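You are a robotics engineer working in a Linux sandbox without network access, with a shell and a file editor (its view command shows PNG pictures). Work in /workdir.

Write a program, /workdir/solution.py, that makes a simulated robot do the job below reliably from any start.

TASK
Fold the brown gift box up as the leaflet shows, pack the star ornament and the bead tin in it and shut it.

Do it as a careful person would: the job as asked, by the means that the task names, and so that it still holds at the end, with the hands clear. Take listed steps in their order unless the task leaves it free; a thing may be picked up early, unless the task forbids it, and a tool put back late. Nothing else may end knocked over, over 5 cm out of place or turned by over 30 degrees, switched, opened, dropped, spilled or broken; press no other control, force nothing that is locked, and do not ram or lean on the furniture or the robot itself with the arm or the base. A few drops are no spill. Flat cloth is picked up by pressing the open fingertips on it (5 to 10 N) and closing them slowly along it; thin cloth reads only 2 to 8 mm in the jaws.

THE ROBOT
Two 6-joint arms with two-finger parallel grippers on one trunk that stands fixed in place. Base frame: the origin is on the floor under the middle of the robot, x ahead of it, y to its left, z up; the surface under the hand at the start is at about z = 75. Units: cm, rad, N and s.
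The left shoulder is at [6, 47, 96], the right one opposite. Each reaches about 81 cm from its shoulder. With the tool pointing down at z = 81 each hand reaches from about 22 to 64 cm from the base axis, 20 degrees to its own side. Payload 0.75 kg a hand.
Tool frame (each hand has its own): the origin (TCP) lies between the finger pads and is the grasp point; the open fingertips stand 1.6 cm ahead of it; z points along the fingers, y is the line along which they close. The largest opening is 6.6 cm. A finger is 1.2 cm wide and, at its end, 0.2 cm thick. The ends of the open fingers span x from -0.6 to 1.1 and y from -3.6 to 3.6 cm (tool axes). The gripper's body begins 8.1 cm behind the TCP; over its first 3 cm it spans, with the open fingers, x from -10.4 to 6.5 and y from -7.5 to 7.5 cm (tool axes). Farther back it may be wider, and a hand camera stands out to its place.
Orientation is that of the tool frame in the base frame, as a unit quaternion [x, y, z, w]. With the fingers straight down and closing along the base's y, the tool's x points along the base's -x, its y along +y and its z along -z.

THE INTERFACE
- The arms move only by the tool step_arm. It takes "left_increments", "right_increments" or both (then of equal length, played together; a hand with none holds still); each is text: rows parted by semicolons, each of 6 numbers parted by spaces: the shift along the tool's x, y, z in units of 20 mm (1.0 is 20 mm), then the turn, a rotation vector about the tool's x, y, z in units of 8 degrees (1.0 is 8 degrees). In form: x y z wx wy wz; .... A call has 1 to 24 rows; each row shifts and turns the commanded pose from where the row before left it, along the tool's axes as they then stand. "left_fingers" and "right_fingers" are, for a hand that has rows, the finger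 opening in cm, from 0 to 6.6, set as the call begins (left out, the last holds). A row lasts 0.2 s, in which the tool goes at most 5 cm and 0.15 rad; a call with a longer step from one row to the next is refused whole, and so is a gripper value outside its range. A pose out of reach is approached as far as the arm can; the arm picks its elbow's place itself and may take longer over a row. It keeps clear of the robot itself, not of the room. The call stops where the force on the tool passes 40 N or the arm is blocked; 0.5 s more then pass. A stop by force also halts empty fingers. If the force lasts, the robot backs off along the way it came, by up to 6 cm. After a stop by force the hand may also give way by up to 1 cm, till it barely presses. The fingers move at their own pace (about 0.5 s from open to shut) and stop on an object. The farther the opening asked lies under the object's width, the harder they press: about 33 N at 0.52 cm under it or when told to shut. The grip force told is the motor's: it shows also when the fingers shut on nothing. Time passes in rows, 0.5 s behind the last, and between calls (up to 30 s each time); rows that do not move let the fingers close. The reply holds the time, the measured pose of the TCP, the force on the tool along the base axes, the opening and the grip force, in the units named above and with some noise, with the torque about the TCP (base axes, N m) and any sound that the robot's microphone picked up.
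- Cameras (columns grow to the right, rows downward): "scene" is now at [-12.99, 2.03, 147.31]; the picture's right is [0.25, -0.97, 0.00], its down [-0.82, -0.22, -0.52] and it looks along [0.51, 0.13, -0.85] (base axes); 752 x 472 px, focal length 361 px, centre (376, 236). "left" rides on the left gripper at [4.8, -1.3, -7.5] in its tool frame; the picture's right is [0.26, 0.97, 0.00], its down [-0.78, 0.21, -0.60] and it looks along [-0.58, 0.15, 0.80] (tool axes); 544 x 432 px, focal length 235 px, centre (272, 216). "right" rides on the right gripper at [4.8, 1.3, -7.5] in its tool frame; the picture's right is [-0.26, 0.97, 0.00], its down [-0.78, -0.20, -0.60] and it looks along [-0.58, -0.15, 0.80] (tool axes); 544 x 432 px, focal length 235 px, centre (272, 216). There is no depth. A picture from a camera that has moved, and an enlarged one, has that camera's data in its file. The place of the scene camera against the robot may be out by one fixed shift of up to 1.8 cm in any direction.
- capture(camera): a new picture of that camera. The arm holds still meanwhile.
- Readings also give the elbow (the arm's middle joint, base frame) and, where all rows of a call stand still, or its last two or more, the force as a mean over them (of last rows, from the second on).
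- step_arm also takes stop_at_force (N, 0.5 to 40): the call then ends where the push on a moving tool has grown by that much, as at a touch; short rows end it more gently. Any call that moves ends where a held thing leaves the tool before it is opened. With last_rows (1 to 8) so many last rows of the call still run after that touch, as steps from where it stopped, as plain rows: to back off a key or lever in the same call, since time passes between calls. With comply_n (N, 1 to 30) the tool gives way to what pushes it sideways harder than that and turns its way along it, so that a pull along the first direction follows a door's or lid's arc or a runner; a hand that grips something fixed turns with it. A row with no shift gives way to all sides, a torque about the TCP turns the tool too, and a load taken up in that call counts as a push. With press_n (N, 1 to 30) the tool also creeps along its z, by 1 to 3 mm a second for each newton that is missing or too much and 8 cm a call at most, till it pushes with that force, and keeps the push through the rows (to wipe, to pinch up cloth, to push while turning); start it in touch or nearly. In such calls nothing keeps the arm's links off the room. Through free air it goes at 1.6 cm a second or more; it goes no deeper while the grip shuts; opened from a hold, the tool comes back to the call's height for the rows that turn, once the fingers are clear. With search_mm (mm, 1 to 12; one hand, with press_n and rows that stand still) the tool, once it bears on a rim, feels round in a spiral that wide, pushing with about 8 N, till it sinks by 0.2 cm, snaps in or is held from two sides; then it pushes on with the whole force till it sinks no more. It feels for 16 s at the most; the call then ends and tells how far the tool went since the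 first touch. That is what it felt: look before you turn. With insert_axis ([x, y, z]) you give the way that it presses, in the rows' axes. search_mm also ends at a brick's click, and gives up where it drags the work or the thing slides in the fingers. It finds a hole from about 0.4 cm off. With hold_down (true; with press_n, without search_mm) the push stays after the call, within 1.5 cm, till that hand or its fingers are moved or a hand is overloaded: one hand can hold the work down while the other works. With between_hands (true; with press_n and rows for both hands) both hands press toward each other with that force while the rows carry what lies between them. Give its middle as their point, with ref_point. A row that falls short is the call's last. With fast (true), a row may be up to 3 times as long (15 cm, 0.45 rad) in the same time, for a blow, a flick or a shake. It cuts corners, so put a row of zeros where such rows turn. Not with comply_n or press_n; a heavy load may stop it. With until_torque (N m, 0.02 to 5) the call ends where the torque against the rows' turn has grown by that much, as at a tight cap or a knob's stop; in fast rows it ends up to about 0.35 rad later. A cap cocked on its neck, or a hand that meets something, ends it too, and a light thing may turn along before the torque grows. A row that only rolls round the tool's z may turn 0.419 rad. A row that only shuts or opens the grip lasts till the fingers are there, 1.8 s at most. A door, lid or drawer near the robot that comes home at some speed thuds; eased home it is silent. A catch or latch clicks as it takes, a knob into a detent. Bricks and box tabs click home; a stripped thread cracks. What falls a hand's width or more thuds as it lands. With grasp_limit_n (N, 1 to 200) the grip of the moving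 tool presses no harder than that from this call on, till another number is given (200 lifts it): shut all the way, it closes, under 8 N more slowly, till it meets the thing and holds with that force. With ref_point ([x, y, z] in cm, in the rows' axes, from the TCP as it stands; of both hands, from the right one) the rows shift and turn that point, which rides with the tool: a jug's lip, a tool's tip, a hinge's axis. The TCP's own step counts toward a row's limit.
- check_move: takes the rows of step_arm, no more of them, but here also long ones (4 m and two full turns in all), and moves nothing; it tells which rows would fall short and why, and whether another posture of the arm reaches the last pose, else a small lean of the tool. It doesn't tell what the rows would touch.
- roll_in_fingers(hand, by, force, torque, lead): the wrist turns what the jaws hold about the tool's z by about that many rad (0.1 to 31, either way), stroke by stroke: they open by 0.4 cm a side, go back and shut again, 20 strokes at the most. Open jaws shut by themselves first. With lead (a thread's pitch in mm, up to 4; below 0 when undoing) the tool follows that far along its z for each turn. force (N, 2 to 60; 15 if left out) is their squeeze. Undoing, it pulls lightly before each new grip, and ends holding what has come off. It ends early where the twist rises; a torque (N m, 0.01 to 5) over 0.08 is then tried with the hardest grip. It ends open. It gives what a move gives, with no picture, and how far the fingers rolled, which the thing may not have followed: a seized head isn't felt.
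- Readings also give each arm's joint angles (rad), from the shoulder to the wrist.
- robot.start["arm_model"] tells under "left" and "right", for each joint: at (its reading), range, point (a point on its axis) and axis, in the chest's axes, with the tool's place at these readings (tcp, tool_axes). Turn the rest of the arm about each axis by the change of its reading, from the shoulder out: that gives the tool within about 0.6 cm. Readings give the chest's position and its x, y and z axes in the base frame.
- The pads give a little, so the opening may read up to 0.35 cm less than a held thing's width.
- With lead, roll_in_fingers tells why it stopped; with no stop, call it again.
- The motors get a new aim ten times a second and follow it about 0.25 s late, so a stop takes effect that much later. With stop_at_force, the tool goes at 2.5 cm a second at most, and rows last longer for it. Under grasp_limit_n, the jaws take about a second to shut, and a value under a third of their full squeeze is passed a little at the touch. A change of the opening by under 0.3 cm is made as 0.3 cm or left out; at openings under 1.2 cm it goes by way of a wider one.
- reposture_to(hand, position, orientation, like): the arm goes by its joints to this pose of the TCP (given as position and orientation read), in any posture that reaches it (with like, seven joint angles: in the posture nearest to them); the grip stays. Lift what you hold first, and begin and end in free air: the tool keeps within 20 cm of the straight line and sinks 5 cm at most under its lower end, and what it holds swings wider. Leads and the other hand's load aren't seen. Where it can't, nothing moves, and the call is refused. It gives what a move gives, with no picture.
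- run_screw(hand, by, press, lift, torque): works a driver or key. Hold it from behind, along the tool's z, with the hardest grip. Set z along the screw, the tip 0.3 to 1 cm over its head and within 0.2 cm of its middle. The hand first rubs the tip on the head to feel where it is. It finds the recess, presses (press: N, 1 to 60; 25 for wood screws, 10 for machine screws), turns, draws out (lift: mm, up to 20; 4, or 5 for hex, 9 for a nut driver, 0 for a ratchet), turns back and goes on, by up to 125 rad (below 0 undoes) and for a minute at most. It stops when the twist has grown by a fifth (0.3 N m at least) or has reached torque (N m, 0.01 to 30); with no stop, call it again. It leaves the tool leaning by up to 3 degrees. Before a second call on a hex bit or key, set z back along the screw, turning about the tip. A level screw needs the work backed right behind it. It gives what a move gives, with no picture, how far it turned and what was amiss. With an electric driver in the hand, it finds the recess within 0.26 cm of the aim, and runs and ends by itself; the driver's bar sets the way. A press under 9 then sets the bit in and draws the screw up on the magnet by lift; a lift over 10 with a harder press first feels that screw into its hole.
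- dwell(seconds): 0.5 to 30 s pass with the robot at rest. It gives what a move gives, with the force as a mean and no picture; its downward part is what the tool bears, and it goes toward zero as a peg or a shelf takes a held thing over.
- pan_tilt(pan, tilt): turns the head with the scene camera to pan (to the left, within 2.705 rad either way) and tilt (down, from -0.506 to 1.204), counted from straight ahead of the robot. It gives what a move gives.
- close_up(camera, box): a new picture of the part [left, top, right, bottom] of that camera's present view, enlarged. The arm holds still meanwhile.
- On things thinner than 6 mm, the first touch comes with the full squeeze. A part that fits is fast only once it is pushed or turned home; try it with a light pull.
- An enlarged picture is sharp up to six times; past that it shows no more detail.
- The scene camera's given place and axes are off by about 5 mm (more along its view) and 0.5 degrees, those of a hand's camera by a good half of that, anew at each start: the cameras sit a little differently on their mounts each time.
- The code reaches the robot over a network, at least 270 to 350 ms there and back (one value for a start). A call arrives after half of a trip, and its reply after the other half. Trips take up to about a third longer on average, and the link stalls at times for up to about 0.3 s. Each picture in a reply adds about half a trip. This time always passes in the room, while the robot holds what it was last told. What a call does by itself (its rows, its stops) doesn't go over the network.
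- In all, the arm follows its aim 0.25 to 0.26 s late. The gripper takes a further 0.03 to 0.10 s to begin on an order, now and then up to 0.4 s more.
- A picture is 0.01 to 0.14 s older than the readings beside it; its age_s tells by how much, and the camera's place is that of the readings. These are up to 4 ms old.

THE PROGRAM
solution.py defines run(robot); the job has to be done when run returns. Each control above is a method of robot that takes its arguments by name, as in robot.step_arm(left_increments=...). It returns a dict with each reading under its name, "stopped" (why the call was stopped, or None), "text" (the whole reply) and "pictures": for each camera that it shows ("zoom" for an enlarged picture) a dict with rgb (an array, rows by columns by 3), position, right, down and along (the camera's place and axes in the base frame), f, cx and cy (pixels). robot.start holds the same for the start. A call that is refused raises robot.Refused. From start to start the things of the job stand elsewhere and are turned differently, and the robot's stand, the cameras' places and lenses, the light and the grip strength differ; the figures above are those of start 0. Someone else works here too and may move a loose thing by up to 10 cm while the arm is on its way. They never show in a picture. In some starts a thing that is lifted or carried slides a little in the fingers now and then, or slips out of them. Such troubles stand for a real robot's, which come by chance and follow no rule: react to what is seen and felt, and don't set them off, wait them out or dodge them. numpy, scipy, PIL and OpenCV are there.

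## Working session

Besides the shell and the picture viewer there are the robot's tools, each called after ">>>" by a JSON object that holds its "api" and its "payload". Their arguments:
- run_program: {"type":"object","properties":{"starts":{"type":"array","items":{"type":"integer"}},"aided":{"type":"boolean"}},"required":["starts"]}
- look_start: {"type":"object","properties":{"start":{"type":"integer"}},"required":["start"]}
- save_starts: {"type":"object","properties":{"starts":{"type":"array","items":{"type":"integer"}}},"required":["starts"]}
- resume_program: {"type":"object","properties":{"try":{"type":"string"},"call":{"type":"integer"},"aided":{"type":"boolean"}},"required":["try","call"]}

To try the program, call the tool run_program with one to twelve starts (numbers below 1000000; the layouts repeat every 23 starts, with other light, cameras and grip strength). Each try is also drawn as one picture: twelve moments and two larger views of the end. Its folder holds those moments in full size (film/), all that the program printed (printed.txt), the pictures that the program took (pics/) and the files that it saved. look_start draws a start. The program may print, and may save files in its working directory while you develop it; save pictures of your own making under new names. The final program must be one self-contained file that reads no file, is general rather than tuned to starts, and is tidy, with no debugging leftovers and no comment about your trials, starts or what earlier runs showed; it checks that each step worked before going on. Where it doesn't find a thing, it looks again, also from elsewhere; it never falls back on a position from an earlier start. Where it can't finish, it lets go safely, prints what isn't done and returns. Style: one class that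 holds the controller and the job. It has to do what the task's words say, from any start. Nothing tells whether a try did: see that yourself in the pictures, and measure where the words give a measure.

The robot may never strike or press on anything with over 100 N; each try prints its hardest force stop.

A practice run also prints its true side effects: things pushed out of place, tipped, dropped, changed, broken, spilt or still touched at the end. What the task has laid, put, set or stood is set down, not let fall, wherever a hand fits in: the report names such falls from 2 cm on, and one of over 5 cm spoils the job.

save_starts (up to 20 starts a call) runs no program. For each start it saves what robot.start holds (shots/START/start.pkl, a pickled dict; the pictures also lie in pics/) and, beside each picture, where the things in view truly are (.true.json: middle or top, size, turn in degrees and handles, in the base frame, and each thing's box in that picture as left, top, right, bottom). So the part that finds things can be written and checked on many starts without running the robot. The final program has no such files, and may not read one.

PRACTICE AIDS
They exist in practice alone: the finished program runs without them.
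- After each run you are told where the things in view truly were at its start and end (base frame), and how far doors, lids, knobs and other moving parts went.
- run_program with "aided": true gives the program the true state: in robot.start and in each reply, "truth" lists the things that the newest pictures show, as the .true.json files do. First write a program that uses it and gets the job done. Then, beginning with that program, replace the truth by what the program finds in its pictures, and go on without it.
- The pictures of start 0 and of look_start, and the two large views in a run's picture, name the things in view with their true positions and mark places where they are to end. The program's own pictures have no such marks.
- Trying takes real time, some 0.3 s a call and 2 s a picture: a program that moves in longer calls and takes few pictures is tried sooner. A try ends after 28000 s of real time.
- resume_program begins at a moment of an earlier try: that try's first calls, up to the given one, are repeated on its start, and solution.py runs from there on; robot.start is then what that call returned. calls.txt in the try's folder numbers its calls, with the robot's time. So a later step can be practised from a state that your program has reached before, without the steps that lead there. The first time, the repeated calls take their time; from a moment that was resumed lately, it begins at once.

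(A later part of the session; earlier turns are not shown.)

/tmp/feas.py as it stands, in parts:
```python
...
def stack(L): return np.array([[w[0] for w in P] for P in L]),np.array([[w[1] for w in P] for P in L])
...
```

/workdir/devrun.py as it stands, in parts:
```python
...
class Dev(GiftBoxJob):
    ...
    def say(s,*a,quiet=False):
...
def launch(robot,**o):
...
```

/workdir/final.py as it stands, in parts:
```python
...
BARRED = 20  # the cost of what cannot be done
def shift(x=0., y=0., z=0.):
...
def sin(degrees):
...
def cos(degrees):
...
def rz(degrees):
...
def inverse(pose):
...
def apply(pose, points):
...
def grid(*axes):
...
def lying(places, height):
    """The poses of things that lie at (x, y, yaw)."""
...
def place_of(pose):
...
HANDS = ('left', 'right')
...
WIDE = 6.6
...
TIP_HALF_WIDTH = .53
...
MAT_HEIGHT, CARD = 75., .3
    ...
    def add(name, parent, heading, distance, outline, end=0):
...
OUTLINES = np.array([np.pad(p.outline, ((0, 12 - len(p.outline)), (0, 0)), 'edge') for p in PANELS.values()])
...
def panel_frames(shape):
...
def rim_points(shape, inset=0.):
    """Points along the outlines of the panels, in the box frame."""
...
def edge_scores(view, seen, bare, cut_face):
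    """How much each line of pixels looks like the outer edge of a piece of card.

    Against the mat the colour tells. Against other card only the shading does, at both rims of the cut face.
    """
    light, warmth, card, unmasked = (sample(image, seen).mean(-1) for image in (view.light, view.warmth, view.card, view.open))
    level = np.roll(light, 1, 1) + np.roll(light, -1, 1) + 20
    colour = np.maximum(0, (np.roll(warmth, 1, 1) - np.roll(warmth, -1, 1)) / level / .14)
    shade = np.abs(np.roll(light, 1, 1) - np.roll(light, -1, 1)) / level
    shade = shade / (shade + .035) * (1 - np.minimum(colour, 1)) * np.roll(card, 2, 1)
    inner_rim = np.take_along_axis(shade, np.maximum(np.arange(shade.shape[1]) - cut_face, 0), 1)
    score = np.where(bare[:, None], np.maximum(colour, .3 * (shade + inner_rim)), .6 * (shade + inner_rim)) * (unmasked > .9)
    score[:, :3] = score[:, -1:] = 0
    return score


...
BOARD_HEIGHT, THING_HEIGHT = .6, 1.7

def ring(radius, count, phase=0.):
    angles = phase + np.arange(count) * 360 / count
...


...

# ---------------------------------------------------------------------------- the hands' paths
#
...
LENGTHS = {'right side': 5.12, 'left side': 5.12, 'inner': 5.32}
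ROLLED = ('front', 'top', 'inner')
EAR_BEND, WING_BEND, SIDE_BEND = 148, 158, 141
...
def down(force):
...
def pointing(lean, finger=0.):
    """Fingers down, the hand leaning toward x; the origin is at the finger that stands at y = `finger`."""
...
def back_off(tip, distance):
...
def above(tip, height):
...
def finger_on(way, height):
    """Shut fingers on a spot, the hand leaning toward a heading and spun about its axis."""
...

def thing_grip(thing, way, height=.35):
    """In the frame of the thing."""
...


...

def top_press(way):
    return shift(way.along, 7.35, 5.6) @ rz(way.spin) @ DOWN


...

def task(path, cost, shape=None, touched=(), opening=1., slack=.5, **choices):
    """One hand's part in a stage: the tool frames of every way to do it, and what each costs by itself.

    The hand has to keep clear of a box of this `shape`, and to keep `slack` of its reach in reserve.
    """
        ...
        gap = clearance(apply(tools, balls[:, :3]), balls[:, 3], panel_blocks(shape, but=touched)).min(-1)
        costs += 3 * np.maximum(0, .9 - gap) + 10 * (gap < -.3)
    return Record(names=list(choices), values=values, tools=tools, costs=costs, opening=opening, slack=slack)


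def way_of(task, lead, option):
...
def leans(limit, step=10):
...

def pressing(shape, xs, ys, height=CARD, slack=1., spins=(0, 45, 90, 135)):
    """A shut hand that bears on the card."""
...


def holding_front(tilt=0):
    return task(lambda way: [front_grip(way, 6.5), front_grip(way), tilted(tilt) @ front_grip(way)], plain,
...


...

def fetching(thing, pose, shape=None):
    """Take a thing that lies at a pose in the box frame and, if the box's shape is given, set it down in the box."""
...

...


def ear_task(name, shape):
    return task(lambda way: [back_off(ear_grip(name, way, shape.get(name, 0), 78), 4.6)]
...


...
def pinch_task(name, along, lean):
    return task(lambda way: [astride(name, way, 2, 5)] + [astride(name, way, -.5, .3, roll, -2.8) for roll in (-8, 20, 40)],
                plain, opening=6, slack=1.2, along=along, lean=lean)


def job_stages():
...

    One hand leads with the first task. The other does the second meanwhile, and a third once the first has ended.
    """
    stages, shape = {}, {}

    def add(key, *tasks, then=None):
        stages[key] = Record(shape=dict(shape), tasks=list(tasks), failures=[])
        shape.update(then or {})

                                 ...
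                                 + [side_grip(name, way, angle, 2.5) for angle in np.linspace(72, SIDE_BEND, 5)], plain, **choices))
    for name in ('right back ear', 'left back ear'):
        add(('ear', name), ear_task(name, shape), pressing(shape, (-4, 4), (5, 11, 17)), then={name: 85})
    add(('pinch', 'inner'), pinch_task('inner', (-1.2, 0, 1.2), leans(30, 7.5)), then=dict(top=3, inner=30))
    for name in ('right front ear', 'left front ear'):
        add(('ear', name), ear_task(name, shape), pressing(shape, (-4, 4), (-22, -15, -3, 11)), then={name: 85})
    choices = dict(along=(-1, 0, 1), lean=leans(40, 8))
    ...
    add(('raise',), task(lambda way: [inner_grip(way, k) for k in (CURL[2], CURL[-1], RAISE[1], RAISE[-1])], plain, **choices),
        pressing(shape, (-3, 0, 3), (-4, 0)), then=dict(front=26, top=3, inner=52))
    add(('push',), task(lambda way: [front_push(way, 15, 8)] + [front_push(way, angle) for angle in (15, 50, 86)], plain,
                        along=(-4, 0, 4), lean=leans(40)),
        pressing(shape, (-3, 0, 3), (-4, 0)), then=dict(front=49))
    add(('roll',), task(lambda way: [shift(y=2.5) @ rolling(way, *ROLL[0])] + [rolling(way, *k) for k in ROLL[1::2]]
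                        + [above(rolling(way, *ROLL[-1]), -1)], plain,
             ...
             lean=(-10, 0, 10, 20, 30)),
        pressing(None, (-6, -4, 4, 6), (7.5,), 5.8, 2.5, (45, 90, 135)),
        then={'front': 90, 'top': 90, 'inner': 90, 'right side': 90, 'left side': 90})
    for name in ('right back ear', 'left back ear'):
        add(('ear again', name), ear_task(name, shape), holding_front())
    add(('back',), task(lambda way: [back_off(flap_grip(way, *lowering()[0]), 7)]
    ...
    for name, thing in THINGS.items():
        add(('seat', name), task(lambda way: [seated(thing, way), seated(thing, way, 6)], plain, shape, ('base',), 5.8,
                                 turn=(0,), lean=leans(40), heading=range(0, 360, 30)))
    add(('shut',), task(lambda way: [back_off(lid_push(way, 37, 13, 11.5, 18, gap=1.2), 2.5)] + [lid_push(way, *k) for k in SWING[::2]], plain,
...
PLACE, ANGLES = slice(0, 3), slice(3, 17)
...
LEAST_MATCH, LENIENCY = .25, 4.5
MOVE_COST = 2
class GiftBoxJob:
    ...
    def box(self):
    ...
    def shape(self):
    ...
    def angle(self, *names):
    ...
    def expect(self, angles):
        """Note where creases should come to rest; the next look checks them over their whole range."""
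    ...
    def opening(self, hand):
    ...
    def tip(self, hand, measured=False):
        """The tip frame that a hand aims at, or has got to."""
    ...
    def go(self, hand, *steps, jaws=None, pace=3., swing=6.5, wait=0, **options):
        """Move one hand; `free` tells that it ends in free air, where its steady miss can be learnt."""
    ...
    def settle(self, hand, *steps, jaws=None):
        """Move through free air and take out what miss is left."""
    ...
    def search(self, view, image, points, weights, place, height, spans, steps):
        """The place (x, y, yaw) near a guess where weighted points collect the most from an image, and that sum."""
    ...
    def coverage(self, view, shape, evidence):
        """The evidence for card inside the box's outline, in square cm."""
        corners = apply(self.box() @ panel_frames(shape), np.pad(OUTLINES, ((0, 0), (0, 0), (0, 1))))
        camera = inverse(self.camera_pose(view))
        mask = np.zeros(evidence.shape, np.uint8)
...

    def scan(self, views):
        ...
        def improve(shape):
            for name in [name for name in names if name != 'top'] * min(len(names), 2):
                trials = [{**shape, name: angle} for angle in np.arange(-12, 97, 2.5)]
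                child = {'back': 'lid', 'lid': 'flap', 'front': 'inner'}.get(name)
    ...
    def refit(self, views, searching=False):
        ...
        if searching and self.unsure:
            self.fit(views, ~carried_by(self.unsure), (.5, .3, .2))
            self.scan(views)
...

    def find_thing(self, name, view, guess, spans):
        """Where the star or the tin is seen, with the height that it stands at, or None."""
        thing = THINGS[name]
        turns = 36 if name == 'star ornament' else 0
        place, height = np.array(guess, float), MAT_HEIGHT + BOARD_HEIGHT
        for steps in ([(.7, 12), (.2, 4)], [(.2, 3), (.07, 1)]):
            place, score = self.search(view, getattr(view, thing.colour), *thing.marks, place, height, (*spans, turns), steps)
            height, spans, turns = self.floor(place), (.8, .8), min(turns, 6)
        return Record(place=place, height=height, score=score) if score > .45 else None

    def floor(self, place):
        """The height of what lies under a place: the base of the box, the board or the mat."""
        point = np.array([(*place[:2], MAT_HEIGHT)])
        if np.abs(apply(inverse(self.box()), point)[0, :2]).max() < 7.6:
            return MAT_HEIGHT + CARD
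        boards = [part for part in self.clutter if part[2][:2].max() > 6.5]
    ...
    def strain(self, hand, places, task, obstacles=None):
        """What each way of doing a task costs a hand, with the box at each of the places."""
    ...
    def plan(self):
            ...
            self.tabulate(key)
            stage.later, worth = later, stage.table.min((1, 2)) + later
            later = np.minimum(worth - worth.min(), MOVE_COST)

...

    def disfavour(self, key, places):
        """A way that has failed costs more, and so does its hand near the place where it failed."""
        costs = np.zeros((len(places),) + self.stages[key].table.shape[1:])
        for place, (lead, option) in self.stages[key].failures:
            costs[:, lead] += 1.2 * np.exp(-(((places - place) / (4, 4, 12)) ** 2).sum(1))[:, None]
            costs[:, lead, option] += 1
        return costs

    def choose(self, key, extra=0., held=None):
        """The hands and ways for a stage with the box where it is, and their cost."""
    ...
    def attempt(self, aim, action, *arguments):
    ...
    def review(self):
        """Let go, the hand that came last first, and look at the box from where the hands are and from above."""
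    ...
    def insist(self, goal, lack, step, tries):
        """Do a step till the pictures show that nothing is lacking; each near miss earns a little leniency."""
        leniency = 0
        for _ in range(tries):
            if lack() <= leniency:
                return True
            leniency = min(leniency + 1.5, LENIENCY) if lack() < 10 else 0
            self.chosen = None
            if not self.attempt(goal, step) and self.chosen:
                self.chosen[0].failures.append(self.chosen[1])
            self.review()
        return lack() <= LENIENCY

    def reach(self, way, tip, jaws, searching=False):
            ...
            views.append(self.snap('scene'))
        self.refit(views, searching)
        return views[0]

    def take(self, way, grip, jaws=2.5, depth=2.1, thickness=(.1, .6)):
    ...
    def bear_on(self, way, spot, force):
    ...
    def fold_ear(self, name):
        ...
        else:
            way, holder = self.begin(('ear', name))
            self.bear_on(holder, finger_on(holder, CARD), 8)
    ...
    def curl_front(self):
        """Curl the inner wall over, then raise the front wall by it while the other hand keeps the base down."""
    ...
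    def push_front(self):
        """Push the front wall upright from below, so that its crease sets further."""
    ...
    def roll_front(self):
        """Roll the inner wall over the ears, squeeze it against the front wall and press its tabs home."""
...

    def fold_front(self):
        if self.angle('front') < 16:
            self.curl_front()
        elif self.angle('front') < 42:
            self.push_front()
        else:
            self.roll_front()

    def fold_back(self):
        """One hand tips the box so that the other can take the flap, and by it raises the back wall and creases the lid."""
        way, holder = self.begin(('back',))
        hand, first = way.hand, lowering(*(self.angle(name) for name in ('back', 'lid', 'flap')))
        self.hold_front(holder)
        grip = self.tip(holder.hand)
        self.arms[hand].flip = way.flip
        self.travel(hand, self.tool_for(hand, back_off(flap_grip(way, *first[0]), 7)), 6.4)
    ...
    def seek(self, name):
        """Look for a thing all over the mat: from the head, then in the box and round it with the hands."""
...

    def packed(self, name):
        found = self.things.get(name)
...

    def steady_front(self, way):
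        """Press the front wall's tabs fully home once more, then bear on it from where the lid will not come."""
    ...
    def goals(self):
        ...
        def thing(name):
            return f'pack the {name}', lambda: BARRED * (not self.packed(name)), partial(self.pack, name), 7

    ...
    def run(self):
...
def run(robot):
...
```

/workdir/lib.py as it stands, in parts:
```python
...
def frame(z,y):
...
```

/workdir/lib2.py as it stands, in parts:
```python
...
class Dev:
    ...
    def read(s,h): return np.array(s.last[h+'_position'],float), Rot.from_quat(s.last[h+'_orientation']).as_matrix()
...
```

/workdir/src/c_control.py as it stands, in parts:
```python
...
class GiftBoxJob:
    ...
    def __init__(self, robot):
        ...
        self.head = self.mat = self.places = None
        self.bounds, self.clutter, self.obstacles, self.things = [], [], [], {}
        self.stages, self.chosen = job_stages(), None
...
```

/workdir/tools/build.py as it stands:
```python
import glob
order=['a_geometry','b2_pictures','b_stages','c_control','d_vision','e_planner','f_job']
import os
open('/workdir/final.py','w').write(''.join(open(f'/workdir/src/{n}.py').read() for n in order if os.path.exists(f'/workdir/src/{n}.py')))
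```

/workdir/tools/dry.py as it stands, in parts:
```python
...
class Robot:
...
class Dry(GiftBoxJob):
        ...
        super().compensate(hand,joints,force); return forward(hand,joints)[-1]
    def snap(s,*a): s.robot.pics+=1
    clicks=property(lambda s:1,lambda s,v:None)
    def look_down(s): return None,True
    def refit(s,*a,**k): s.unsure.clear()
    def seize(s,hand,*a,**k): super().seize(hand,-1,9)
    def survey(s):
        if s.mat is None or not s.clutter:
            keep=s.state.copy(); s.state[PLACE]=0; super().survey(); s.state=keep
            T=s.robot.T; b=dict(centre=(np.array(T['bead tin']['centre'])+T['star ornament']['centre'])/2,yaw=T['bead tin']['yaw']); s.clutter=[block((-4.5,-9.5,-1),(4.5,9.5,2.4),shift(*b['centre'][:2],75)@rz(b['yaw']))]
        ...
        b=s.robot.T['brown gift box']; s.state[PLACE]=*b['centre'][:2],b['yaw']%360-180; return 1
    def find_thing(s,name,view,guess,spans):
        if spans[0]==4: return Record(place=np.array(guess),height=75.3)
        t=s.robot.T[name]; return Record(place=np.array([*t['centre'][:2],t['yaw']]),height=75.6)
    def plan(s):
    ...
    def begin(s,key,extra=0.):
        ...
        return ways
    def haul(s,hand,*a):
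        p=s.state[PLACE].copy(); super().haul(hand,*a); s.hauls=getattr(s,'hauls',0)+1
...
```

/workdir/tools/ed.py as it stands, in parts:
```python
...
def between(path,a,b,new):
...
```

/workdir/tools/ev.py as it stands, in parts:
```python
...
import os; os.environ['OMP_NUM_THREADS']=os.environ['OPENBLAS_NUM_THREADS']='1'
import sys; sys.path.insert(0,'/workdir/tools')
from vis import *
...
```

```bash
cd /workdir && cat > /tmp/e2.py <<'EOF'
import sys; sys.path.insert(0,'/workdir/tools'); from ed import *
# vision
sub(B2,"shade = shade / (shade + .035) *","shade = shade ** 2 / (shade ** 2 + .03 ** 2) *")
sub(D,"for angle in np.arange(-12, 97, 2.5)]","for angle in np.r_[np.arange(-12, 97, 2.5), shape[name] + np.arange(-5, 6)]]")
sub(D,"""        corners = apply(self.box() @ panel_frames(shape), np.pad(OUTLINES, ((0, 0), (0, 0), (0, 1))))
""","""        corners = np.vstack([apply(self.box() @ panel_frames(shape) @ shift(z=z), np.pad(OUTLINES, ((0, 0), (0, 0), (0, 1))))
                             for z in (-CARD / 2, CARD / 2)])
""")
sub(D,"(.5, .3, .2))","(1.2, .8, .5, .3, .2))")
sub(D,"3, 18))","3, 30))")
between(D,"    def find_thing(","    def floor(",'''    def find_thing(self, name, view, guess, spans):
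        """Where the star or the tin is seen, with the height that it stands at, or None."""
        thing = THINGS[name]

        def match(look):
            place, height, reach = np.array(guess, float), MAT_HEIGHT + BOARD_HEIGHT, (*spans, thing.twist)
            for steps in ([(.7, 12), (.2, 4)], [(.2, 3), (.07, 1)]):
                place, score = self.search(view, getattr(view, thing.colour), *look, place, height, reach, steps)
                height, reach = self.floor(place), (.8, .8, min(thing.twist, 6))
            return Record(place=place, height=height, score=score)

        found = max(map(match, thing.looks), key=lambda found: found.score)
        return found if found.score > .45 else None

''')
# things
between(B,"def ring(","# ---------------------------------------------------------------------------- the hands' paths",'''def ring(radius, count, phase=0., height=THING_HEIGHT):
    angles = phase + np.arange(count) * 360 / count
    return np.stack([radius * cos(angles), radius * sin(angles), np.full(count, height)], -1)


def marks(on, off):
    """Points that show a thing's colour and points that do not, with their weights."""
    on, off = np.vstack(on), np.vstack(off)
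    return np.vstack([on, off]), np.r_[np.full(len(on), 1 / len(on)), np.full(len(off), -1 / len(off))]


# A point of the star lies on its x axis, and the jaws take it by two notches, `middle` from its centre.
# The tin has one look with its label up and one with it down. `seat` is a thing's place in the box.
THINGS = {
    'star ornament': Record(
        colour='silver', twist=36, turns=np.arange(0, 360, 72), middle=-.8, width=(2.7, 5.2), seat=(-3.3, -.2),
        looks=[marks([ring(2.4, 5), ring(1.9, 5, -9), ring(1.9, 5, 9), ring(1.2, 5, 36), ring(.6, 5)],
                     [ring(1.9, 5, 36), ring(2.4, 5, -16), ring(2.4, 5, 16), ring(3.2, 10), ring(2.7, 5, 36)])]),
    'bead tin': Record(
        colour='red', twist=0, turns=np.arange(0, 180, 20), middle=0., width=(4.1, 5.2), seat=(3.3, -.2),
        looks=[marks([ring(1.85, 16), ring(2.2, 16, 11)], [ring(1.3, 16), ring(2.7, 16, 11)]),
               marks([ring(.9, 12), ring(2.2, 16), ring(2.2, 16, 11, .2)], [ring(2.9, 16, 0, .85), ring(3.4, 16, 11, .85)])]),
}

''')
between(B,"def thing_grip(","def top_press(",'''def thing_grip(thing, way):
    """In the frame of the thing."""
    reach = (.6 - TIP_HALF_WIDTH * np.abs(sin(way.lean))) / cos(way.lean)
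    return rz(way.turn) @ shift(thing.middle, 0, .95) @ pointing(way.lean) @ shift(z=reach)


def seated(thing, way, seat, height=0.):
    return shift(*seat, CARD + height) @ rz(way.heading - way.turn) @ thing_grip(thing, way)


def ferry(thing, way, place, seat, shape):
    """From over a thing's place to over its seat, keeping low till the box is near."""
    parts = np.linspace(0, 1, int(np.linalg.norm(seat - place[:2]) / 2) + 2)
    spots, rim = place[:2] + parts[:, None] * (seat - place[:2]), rim_points(shape)
    heights = np.maximum.accumulate(((cdist(spots, rim[:, :2]) < 5.5) * (rim[:, 2] + 1.5)).max(1, initial=3.5))
    swing = (way.heading - way.turn - place[2] + 180) % 360 - 180
    return [shift(*spot, height) @ rz(place[2] + part * swing) @ thing_grip(thing, way)
            for part, spot, height in zip(parts, spots, heights)]


''')
between(B,"def fetching(","def ear_task(",'''def fetching(thing, pose, seat=None, shape=None):
    """Take a thing that lies at a pose in the box frame and, if a seat is given, set it down there."""
    def path(way):
        grip = pose @ thing_grip(thing, way)
        onward = ferry(thing, way, place_of(pose), seat, shape) + [seated(thing, way, seat)] if shape else []
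        return [back_off(grip, 7), grip] + onward

    return task(path, plain, shape, ('base',), 5.8, room=1.5, turn=thing.turns, lean=leans(30), heading=range(0, 360, 30))


''')
sub(B,"""[seated(thing, way), seated(thing, way, 6)], plain, shape, ('base',), 5.8,
                                 turn=(0,), lean=leans(40), heading=range(0, 360, 30)))""",
"""[seated(thing, way, thing.seat, height) for height in (0, 6.5)], plain, shape,
                                 ('base',), 5.8, room=1.5, turn=(0,), lean=leans(30), heading=range(0, 360, 30)))""")
sub(B,"opening=1., slack=.5, **choices):","opening=1., slack=.5, room=.9, **choices):")
sub(B,"The hand has to keep clear of a box of this `shape`, and to keep `slack` of its reach in reserve.","The hand should keep `room` from a box of this `shape`, and `slack` of its reach in reserve.")
sub(B,"costs += 3 * np.maximum(0, .9 - gap) + 10 * (gap < -.3)","costs += 3 * np.maximum(0, room - gap) + 10 * (gap < room - 1.2)")
between(B,"def pressing(","def holding_front(",'''def pressing(shape, xs, ys, height=CARD, slack=1., spins=(0, 45, 90, 135), slant=35):
    """A shut hand that bears on the card, and should not lean by much more than `slant`."""
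    return task(lambda way: [back_off(finger_on(way, height), 3), finger_on(way, height)],
                lambda way: (way.lean / slant) ** 2 + np.abs(way.x) / 30, shape, ('base',), 0, slack, 1.8,
                x=xs, y=ys, lean=(4, 20, 34, 46), heading=range(0, 360, 45), spin=spins)


''')
sub(B,"5.8, 2.5, (45, 90, 135)),","5.8, 2.5, (45, 90, 135), 24),")
sub(B,"                plain, opening=6, slack=1.2, along=along, lean=lean)","                lambda way: (way.lean / 16) ** 2 + np.abs(way.along) / 12, opening=6, slack=1.2, along=along, lean=lean)")
sub(B,"pressing(shape, (-4, 4), (5, 11, 17))","pressing(shape, (-3, 3), (5, 11, 17))")
sub(B,"pressing(shape, (-4, 4), (-22, -15, -3, 11))","pressing(shape, (-3, 3), (-22, -15, -2, 11))")
sub(B,"pressing(shape, (-3, 0, 3), (-4, 0)), then=dict(front=26","pressing(shape, (-3, 0, 3), (-3.5, -1)), then=dict(front=26")
sub(B,"""pressing(shape, (-3, 0, 3), (-4, 0)), then=dict(front=49))
""","""pressing(shape, (-3, 0, 3), (-3.5, -1)), then=dict(front=49))
    for name in BACK_EARS:
        add(('ear meanwhile', name), ear_task(name, shape), pressing(shape, (-3, 0, 3), (0, 2.5)), spare=True)
""")
sub(B,"add(('ear again', name), ear_task(name, shape), holding_front())","add(('ear again', name), ear_task(name, shape), holding_front(), spare=True)")
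sub(B,"""    def add(key, *tasks, then=None):
        stages[key] = Record(shape=dict(shape), tasks=list(tasks), failures=[])""","""    def add(key, *tasks, then=None, spare=False):
        stages[key] = Record(shape=dict(shape), tasks=list(tasks), spare=spare, failures=[])""")
sub(B,"and a third once the first has ended.\n","and a third once the first has ended.\n    A spare stage is only done if something has gone amiss.\n")
s=open(B).read().replace("for name in ('right back ear', 'left back ear'):","for name in BACK_EARS:").replace("ROLLED = ('front', 'top', 'inner')","ROLLED, BACK_EARS = ('front', 'top', 'inner'), ('right back ear', 'left back ear')"); open(B,'w').write(s)
sub(E,"""            stage.later, worth = later, stage.table.min((1, 2)) + later
            later = np.minimum(worth - worth.min(), MOVE_COST)""","""            stage.later, worth = later, stage.table.min((1, 2)) * (not stage.spare) + later
            later = np.minimum(worth - worth.min(), MOVE_COST)""")
between(E,"    def disfavour(","    def choose(",'''    def disfavour(self, key, places):
        """Ways that are like one that has failed cost more, and so does its hand near the place where it failed."""
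        stage = self.stages[key]
        costs, values = np.zeros((len(places),) + stage.table.shape[1:]), stage.tasks[0].values
        for place, (lead, option) in stage.failures:
            costs[:, lead] += np.exp(-(((places - place) / (4, 4, 12)) ** 2).sum(1))[:, None] + (values == values[option]).mean(1)
        return costs

''')
between(F,"        leniency = 0\n        for _ in range(tries):","        return lack() <= LENIENCY",'''        leniency = 0
        for _ in range(tries):
            before, self.chosen = lack(), None
            if before <= leniency:
                return True
            leniency = min(leniency + 1.5, LENIENCY) if before < 10 else 0
            smooth = self.attempt(goal, step)
            self.review()
            if self.chosen and not (smooth and lack() < before - 4):
                self.chosen[0].failures.append(self.chosen[1])
''')
sub(F,"way, holder = self.begin(('ear', name))","way, holder = self.begin(('ear' if self.angle('front') < 10 else 'ear meanwhile', name))")
sub(F,"""    def fold_front(self):
        if self.angle('front') < 16:
            self.curl_front()
        elif self.angle('front') < 42:
            self.push_front()
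        else:
            self.roll_front()
""","""    def fold_front(self):
        \"\"\"The hands work close to the back ears here, so these are looked at again each time.\"\"\"
        ear = min(BACK_EARS, key=self.angle)
        try:
            if self.angle('front') < 16:
                self.curl_front()
            elif self.angle('front') < 42:
                self.push_front()
            elif self.angle(ear) < 77:
                self.fold_ear(ear)
            else:
                self.roll_front()
        finally:
            self.expect({name: self.angle(name) for name in BACK_EARS})
""")
between(F,"    def packed(","    def steady_front(",'''    def spot(self, name):
        """Where a thing was last seen, in the box frame."""
        found = self.things.get(name)
        return apply(inverse(self.box()), [(*found.place[:2], 0)])[0, :2] if found else np.full(2, 99.)

    def packed(self, name):
        return np.abs(self.spot(name)).max() < 6

    def pack(self, name):
        thing, pose = THINGS[name], self.seek(name)
        if self.packed(name):
            return
        effort = [self.strain(hand, self.state[None, PLACE], fetching(thing, inverse(self.box()) @ pose), self.bounds).min() for hand in HANDS]
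        self.begin(('seat', name), np.array(effort)[:, None])
        other, seats = self.spot(*THINGS.keys() - {name}), np.vstack([thing.seat, grid((-3.5, 3.5), (-3.4, 3))])
        seat = seats[np.minimum(np.linalg.norm(seats - other, axis=1), 5.8).argmax()]
        fetch = fetching(thing, inverse(self.box()) @ pose, seat, self.shape())
        costs = np.vstack([self.strain(hand, self.state[None, PLACE], fetch, self.bounds) for hand in HANDS])
        way = way_of(fetch, *np.unravel_index(costs.argmin(), costs.shape))
        place = self.pick_up(name, way)
        self.go(way.hand, *ferry(thing, way, place, seat, self.shape()), pace=2.2)
        self.settle(way.hand, seated(thing, way, seat, 1.4))
        self.seize(way.hand, *thing.width, force=15)
        self.go(way.hand, seated(thing, way, seat), (seated(thing, way, seat), down(4)), pace=.6)
        self.grip(way.hand, self.opening(way.hand) + 1.1)
        self.arms[way.hand].gripping = self.arms[way.hand].holding = False
        self.go(way.hand, above(self.tip(way.hand), 6), free=True)
        self.engaged.remove(way.hand)
        self.things[name] = self.find_thing(name, self.snap(way.hand), place_of(self.box() @ shift(*seat)), (4, 4))

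    def pick_up(self, name, way):
        """Close in on a thing by the hand's own camera and lift it; gives the place that it had in the box frame."""
        thing, hand, found = THINGS[name], way.hand, self.things[name]

        def pose():
            return inverse(self.box()) @ lying(found.place, found.height)

        grip = thing_grip(thing, way)
        view = self.reach(way, back_off(pose() @ grip, 7), WIDE)
        for _ in range(2):
            before, found = found, self.find_thing(name, view, found.place, (11, 11))
            if found is None or np.linalg.norm((found.place - before.place)[:2]) > 2.5:
                raise RuntimeError('it has moved')
            self.settle(hand, above(pose() @ grip, 2.6))
            view = self.snap(hand)
        for height in (0, 1.5):
            self.go(hand, above(pose() @ grip, height), pace=1.2)
            self.seize(hand, *thing.width, force=15)
        return place_of(pose())

''')
EOF
python /tmp/e2.py && python tools/build.py && sed -i "s/return Record(place=np.array(\[\*t\['centre'\]\[:2\],t\['yaw'\]\])/return Record(place=np.array([*t['centre'][:2],t['yaw']+90])/" tools/dry.py && cat >> tools/dry.py <<'EOF'
EOF
sed -n '60,80p' tools/dry.py; grep -n "def opening" -A2 final.py
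```

```text
        if V: print('   haul',hand,p,'->',s.state[PLACE])
if __name__=='__main__':
    for n in sys.argv[1:]:
        print('start',n); t=time.time(); r=Robot(int(n)); d=Dry(r); d.run()
        print(' robot time %.0f calls %d pics %d real %.0f hauls %d'%(r.t,r.calls,r.pics,time.time()-t,getattr(d,'hauls',0)),'worst',sorted(d.worst)[::-1][:5],flush=True)
815:    def opening(self, hand):
816-        return self.reply[f'{hand}_opening']
817-
```

```bash
cd /workdir && cat > /tmp/e3.py <<'EOF'
import sys; sys.path.insert(0,'/workdir/tools'); from ed import *
sub(F,"""        view = self.reach(way, back_off(pose() @ grip, 7), WIDE)
        for _ in range(2):
            before, found = found, self.find_thing(name, view, found.place, (11, 11))
""","""        self.reach(way, back_off(pose() @ grip, 7), WIDE)
        for _ in range(2):
            before, found = found, self.find_thing(name, self.snap(hand), found.place, (11, 11))
""")
sub(F,"""above(pose() @ grip, 2.6))
            view = self.snap(hand)
""","""above(pose() @ grip, 2.6))
""")
sub(F,"""        self.refit(views, searching)
        return views[0]
""","""        self.refit(views, searching)
""")
sub('/workdir/tools/dry.py',"    def snap(s,*a): s.robot.pics+=1\n","""    def snap(s,*a): s.robot.pics+=1
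    extra=0
    def opening(s,h): return super().opening(h)+s.extra
    def pinch(s,*a):
        s.extra=.8
        try: super().pinch(*a)
        finally: s.extra=0
""")
sub('/workdir/devrun.py',"    def haul(s,hand,*a):","""    def bear_on(s,way,*a):
        s.say('bear',' '.join('%s'%v for k,v in vars(way).items() if k!='index')); super().bear_on(way,*a)
    def pick_up(s,name,way):
        s.say('pick',' '.join('%s'%v for k,v in vars(way).items() if k!='index')); return super().pick_up(name,way)
    def haul(s,hand,*a):""")
EOF
python /tmp/e3.py && python tools/build.py && (python tools/dry.py 1 3 6 11 13 15 > /tmp/d1.txt 2>&1 & python tools/dry.py 0 9 14 16 18 20 > /tmp/d2.txt 2>&1; wait; cat /tmp/d1.txt /tmp/d2.txt | grep -v "plan\|^The box" | tr -d "'" | cut -c1-230)
```

```text
start 1
 robot time 1122 calls 416 pics 95 real 66 hauls 12 worst [(5.7, (ear, left front ear)), (4.4, (ear, right front ear)), (3.7, (roll,)), (2.4, (back,)), (2.3, (flap,))]
start 3
 robot time 1058 calls 392 pics 87 real 55 hauls 8 worst [(4.7, (ear, right front ear)), (4.6, (ear, left front ear)), (3.2, (roll,)), (2.6, (wing, left wing)), (2.5, (seat, bead tin))]
start 6
 robot time 1032 calls 381 pics 87 real 74 hauls 8 worst [(3.1, (pinch, right side)), (3.1, (pinch, right side)), (3.1, (pinch, right side)), (2.9, (flap,)), (2.7, (back,))]
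start 11
 robot time 1084 calls 401 pics 91 real 62 hauls 10 worst [(5.6, (ear, right front ear)), (3.7, (roll,)), (3.1, (ear, left front ear)), (2.4, (back,)), (2.1, (wing, left wing))]
start 13
 robot time 1076 calls 400 pics 89 real 48 hauls 9 worst [(5.2, (ear, right front ear)), (4.4, (curl,)), (4.3, (ear, left front ear)), (3.5, (wing, left wing)), (3.2, (push,))]
start 15
 robot time 1044 calls 386 pics 87 real 65 hauls 8 worst [(7.4, (ear, left front ear)), (5.8, (ear, right front ear)), (4.5, (roll,)), (3.1, (seat, star ornament)), (2.6, (shut,))]
start 0
 robot time 999 calls 366 pics 85 real 58 hauls 7 worst [(2.9, (flap,)), (2.0, (back,)), (1.8, (roll,)), (1.8, (ear, left front ear)), (1.7, (push,))]
start 9
 robot time 1036 calls 380 pics 89 real 84 hauls 9 worst [(2.7, (back,)), (2.1, (roll,)), (1.6, (flap,)), (1.3, (pinch, right side)), (1.3, (pinch, right side))]
start 14
 robot time 1050 calls 389 pics 87 real 71 hauls 8 worst [(4.1, (roll,)), (3.4, (ear, right front ear)), (3.4, (ear, left front ear)), (3.2, (back,)), (2.0, (flap,))]
start 16
 robot time 1122 calls 409 pics 93 real 72 hauls 11 worst [(2.7, (roll,)), (2.6, (flap,)), (2.6, (back,)), (1.9, (push,)), (1.9, (ear, left front ear))]
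start 18
 robot time 1000 calls 370 pics 85 real 71 hauls 7 worst [(2.7, (back,)), (2.2, (roll,)), (2.0, (flap,)), (0.9, (ear, left front ear)), (0.8, (shut,))]
start 20
 robot time 1024 calls 377 pics 87 real 69 hauls 8 worst [(2.1, (back,)), (2.0, (flap,)), (1.8, (roll,)), (1.2, (curl,)), (1.1, (wing, left wing))]
```

```bash
cd /workdir && cat > /tmp/t.py <<'EOF'
import sys; sys.path.insert(0,'/workdir/tools')
from dry import *
class D2(Dry):
    def begin(s,key,extra=0.):
        ways=super().begin(key,extra)
        if key[0]=='ear' and 'front' in key[1]:
            st=s.stages[key]; here=s.state[None,PLACE]
            print(key,s.state[PLACE],s.worst[-1][0],'best %.1f'%st.table.min(),[(w.hand,*t.values[w.index[1]],'own %.1f strain %.1f'%(t.costs[w.index[1]],s.strain(w.hand,here,t)[0,w.index[1]])) for w,t in zip(ways,st.tasks)])
        if key[0]=='curl': raise KeyError
        return ways
for n in sys.argv[1:]: D2(Robot(int(n))).run()
EOF
(python /tmp/t.py 15 11 > /tmp/d1.txt & python /tmp/t.py 1 13 >/tmp/d2.txt; wait; cat /tmp/d1.txt /tmp/d2.txt | grep ear | grep -v Not | sed 's/np.float64//g' | tr -d "'()")
```

```text
ear, right front ear [ 42.  -17.5   7.5] 5.8 best 4.2 [right, 18.0, 0.0, own 0.7 strain 1.2, left, 3.0, 11.0, 34.0, 90.0, 0.0, 0.0, own 2.4 strain 2.6]
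ear, left front ear [ 42.  -17.5   7.5] 7.4 best 2.4 [right, 6.0, 0.0, own 0.2 strain 4.3, left, -3.0, 11.0, 34.0, 135.0, 0.0, 180.0, own 2.3 strain 2.5]
ear, right front ear [ 34.  -20.5  -0. ] 5.6 best 2.6 [right, 18.0, 0.0, own 0.7 strain 2.3, left, 3.0, 11.0, 34.0, 90.0, 90.0, 0.0, own 1.9 strain 2.3]
ear, left front ear [ 34.  -20.5  -0. ] 3.1 best 1.8 [right, 24.0, 0.0, own 1.0 strain 1.2, left, -3.0, 11.0, 20.0, 135.0, 135.0, 0.0, own 0.4 strain 0.9]
ear, right front ear [ 45.  -16.   37.5] 4.4 best 4.3 [right, 12.0, 0.0, own 0.5 strain 0.6, left, 3.0, 11.0, 34.0, 45.0, 0.0, 0.0, own 2.9 strain 3.1]
ear, left front ear [ 45. -19.  45.] 5.7 best 2.6 [right, 6.0, 0.0, own 0.2 strain 0.5, left, -3.0, 11.0, 34.0, 90.0, 90.0, 0.0, own 1.9 strain 2.5]
ear, right front ear [ 41.  -20.5  37.5] 5.2 best 4.7 [right, 12.0, 0.0, own 0.5 strain 1.2, left, 3.0, 11.0, 34.0, 45.0, 0.0, 0.0, own 2.9 strain 3.3]
ear, left front ear [ 41.  -20.5  37.5] 4.3 best 4.3 [right, 12.0, 0.0, own 0.5 strain 0.6, left, -3.0, 11.0, 34.0, 90.0, 90.0, 0.0, own 1.9 strain 2.4]
```

```bash
cd /workdir && sed -i "s/('base',), 0, slack, 1.8,/('base',), 0, slack, 1.6,/" src/b_stages.py && python tools/build.py && ls runs/077_start57/ck6* && cat > solution.py <<'EOF'
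import sys; sys.path.insert(0,'/workdir')
from devrun import launch
def run(robot): launch(robot,REPAIR=False,resume='/workdir/runs/077_start57/ck622.pkl')
EOF
```

```text
runs/077_start57/ck621.pkl
runs/077_start57/ck633.pkl
runs/077_start57/ck645.pkl
runs/077_start57/ck65.pkl
runs/077_start57/ck657.pkl
runs/077_start57/ck669.pkl
runs/077_start57/ck681.pkl
```

```bash
cd /workdir && sed -i 's/ck622/ck621/' solution.py
```

```text
(no output)
```

>>> {"api": "resume_program", "payload": {"try": "077_start57", "call": 621, "aided": true}}

```text
start 57: the program ran to its end; ended at 1506 s after 76 calls; force stops 0; side effects: none; picture: runs/078_start57/film.png
truly, at the start (base frame, cm): brown gift box middle [44.2, -23.8, 75.1], turned -158.0 degrees; star ornament middle [44.8, 4.0, 76.4], turned -87.0 degrees; brown gift box inside top [44.2, -23.9, 75.3], turned -158.0 degrees; bead tin middle [54.0, 2.8, 76.4], turned -97.0 degrees; folded yellow t-shirt middle [40.0, 21.5, 78.1], turned -89.0 degrees; folded red t-shirt middle [41.0, 21.9, 76.0], turned -91.0 degrees; ornament board middle [49.6, 3.4, 75.3], turned -97.0 degrees; brown gift box inner wall middle [38.0, -8.5, 75.1], turned to 0.0 degrees (shut 90.0, open 0.0); brown gift box right front ear middle [30.7, -17.7, 75.1], turned to -0.0 degrees (shut 90.0, open 0.0); brown gift box wall top middle [39.0, -11.2, 75.1], turned to -0.0 degrees (shut 90.0, open 0.0); brown gift box front wall middle [40.1, -13.8, 75.1], turned to -0.0 degrees (shut 90.0, open 0.0); brown gift box right side middle [34.7, -27.6, 75.1], turned to -0.0 degrees (shut 90.0, open 0.0); brown gift box left front ear middle [49.6, -10.0, 75.1], turned to -0.0 degrees (shut 90.0, open 0.0); brown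 gift box right back ear middle [38.8, -37.5, 75.1], turned to 0.0 degrees (shut 90.0, open 0.0); brown gift box left side middle [53.6, -19.9, 75.1], turned to -0.0 degrees (shut 90.0, open 0.0); brown gift box back wall middle [48.2, -33.7, 75.1], turned to -0.0 degrees (shut 90.0, open 0.0)
truly, at the end (base frame, cm): brown gift box middle [34.9, -11.7, 75.1], turned -171.0 degrees; brown gift box inside top [34.9, -11.8, 75.3], turned -171.0 degrees; paint dabber middle [39.0, -59.5, 78.9], turned 90.0 degrees; brown gift box right back ear middle [31.4, -20.2, 77.7], turned to 89.4 degrees (shut 90.0, open 0.0); folded yellow t-shirt middle [40.0, 21.5, 78.1], turned -89.0 degrees; brown gift box back wall middle [36.2, -19.8, 77.7], turned to 87.6 degrees (shut 90.0, open 0.0); folded red t-shirt middle [41.0, 21.9, 76.0], turned -91.0 degrees; brown gift box right lid wing middle [27.8, -13.3, 78.1], turned to 89.0 degrees (shut 90.0, open 0.0); brown gift box lid middle [35.0, -12.4, 80.1], turned to 93.4 degrees (shut 90.0, open 0.0); brown gift box right side middle [27.3, -12.9, 77.7], turned to 89.4 degrees (shut 90.0, open 0.0); orange beaker middle [49.0, -61.0, 77.3], turned 90.0 degrees; brown gift box left lid wing middle [42.1, -10.9, 78.1], turned to 89.4 degrees (shut 90.0, open 0.0); brown gift box left side middle [42.4, -10.4, 77.7], turned to 90.7 degrees (shut 90.0, open 0.0)
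truly, parts that move: brown gift box inner wall turns from 90 (shut) to 0 (open) degrees: 0 at the start, -0.8 to 131 on the way, 87.9 at the end; brown gift box right front ear turns from 90 (shut) to 0 (open) degrees: -0 at the start, -4.1 to 145.5 on the way, 89.6 at the end; brown gift box wall top turns from 90 (shut) to 0 (open) degrees: -0 at the start, -0.2 to 93.5 on the way, 91.3 at the end; brown gift box front wall turns from 90 (shut) to 0 (open) degrees: -0 at the start, -1.4 to 90.7 on the way, 89.4 at the end; brown gift box right side turns from 90 (shut) to 0 (open) degrees: -0 at the start, -0 to 137.6 on the way, 89.4 at the end; brown gift box left front ear turns from 90 (shut) to 0 (open) degrees: -0 at the start, -3.2 to 142.8 on the way, 89.6 at the end; brown gift box right back ear turns from 90 (shut) to 0 (open) degrees: 0 at the start, -4.3 to 147.5 on the way, 89.4 at the end; brown gift box left side turns from 90 (shut) to 0 (open) degrees: -0 at the start, -0 to 137 on the way, 90.7 at the end
The box is folded, packed and shut.
[697 1506s] END real 126
```

```bash
cd /workdir && cat > /tmp/e4.py <<'EOF'
import sys; sys.path.insert(0,'/workdir/tools'); from ed import *
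sub(F,"""    def packed(self, name):
        return np.abs(self.spot(name)).max() < 6
""","""    def unpacked(self, name):
        \"\"\"What a thing lacks of being packed; one that has fallen into the box is worth two tries at setting it down.\"\"\"
        return BARRED if np.abs(self.spot(name)).max() > 6 else 3 * (name not in self.set_down)
""")
sub(F,"        if self.packed(name):\n            return\n","        if not self.unpacked(name):\n            return\n        self.set_down.discard(name)\n")
sub(F,"        self.go(way.hand, above(self.tip(way.hand), 6), free=True)\n","        self.set_down.add(name)\n        self.go(way.hand, above(self.tip(way.hand), 6), free=True)\n")
sub(F,"lambda: BARRED * (not self.packed(name)), partial(self.pack, name), 7","partial(self.unpacked, name), partial(self.pack, name), 8")
sub(C,"self.bounds, self.clutter, self.obstacles, self.things = [], [], [], {}","self.bounds, self.clutter, self.obstacles = [], [], []\n        self.things, self.set_down = {}, set()")
sub(B,"""    heights = np.maximum.accumulate(((cdist(spots, rim[:, :2]) < 5.5) * (rim[:, 2] + 1.5)).max(1, initial=3.5))
""","""    in_the_way = (cdist(spots, rim[:, :2]) < 5.5) & (np.abs(place[:2]).max() > 6)
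    heights = np.maximum.accumulate((in_the_way * (rim[:, 2] + 1.5)).max(1, initial=3.5))
""")
EOF
python /tmp/e4.py && python tools/build.py && python tools/dry.py 0 | tail -2 | cut -c1-100; cat > solution.py <<'EOF'
import sys; sys.path.insert(0,'/workdir')
from devrun import launch
def run(robot): launch(robot,REPAIR=False)
EOF
```

```text
The box is folded, packed and shut.
 robot time 1018 calls 372 pics 87 real 45 hauls 8 worst [(2.9, ('flap',)), (2.0, ('back',)), (1.8, 
```

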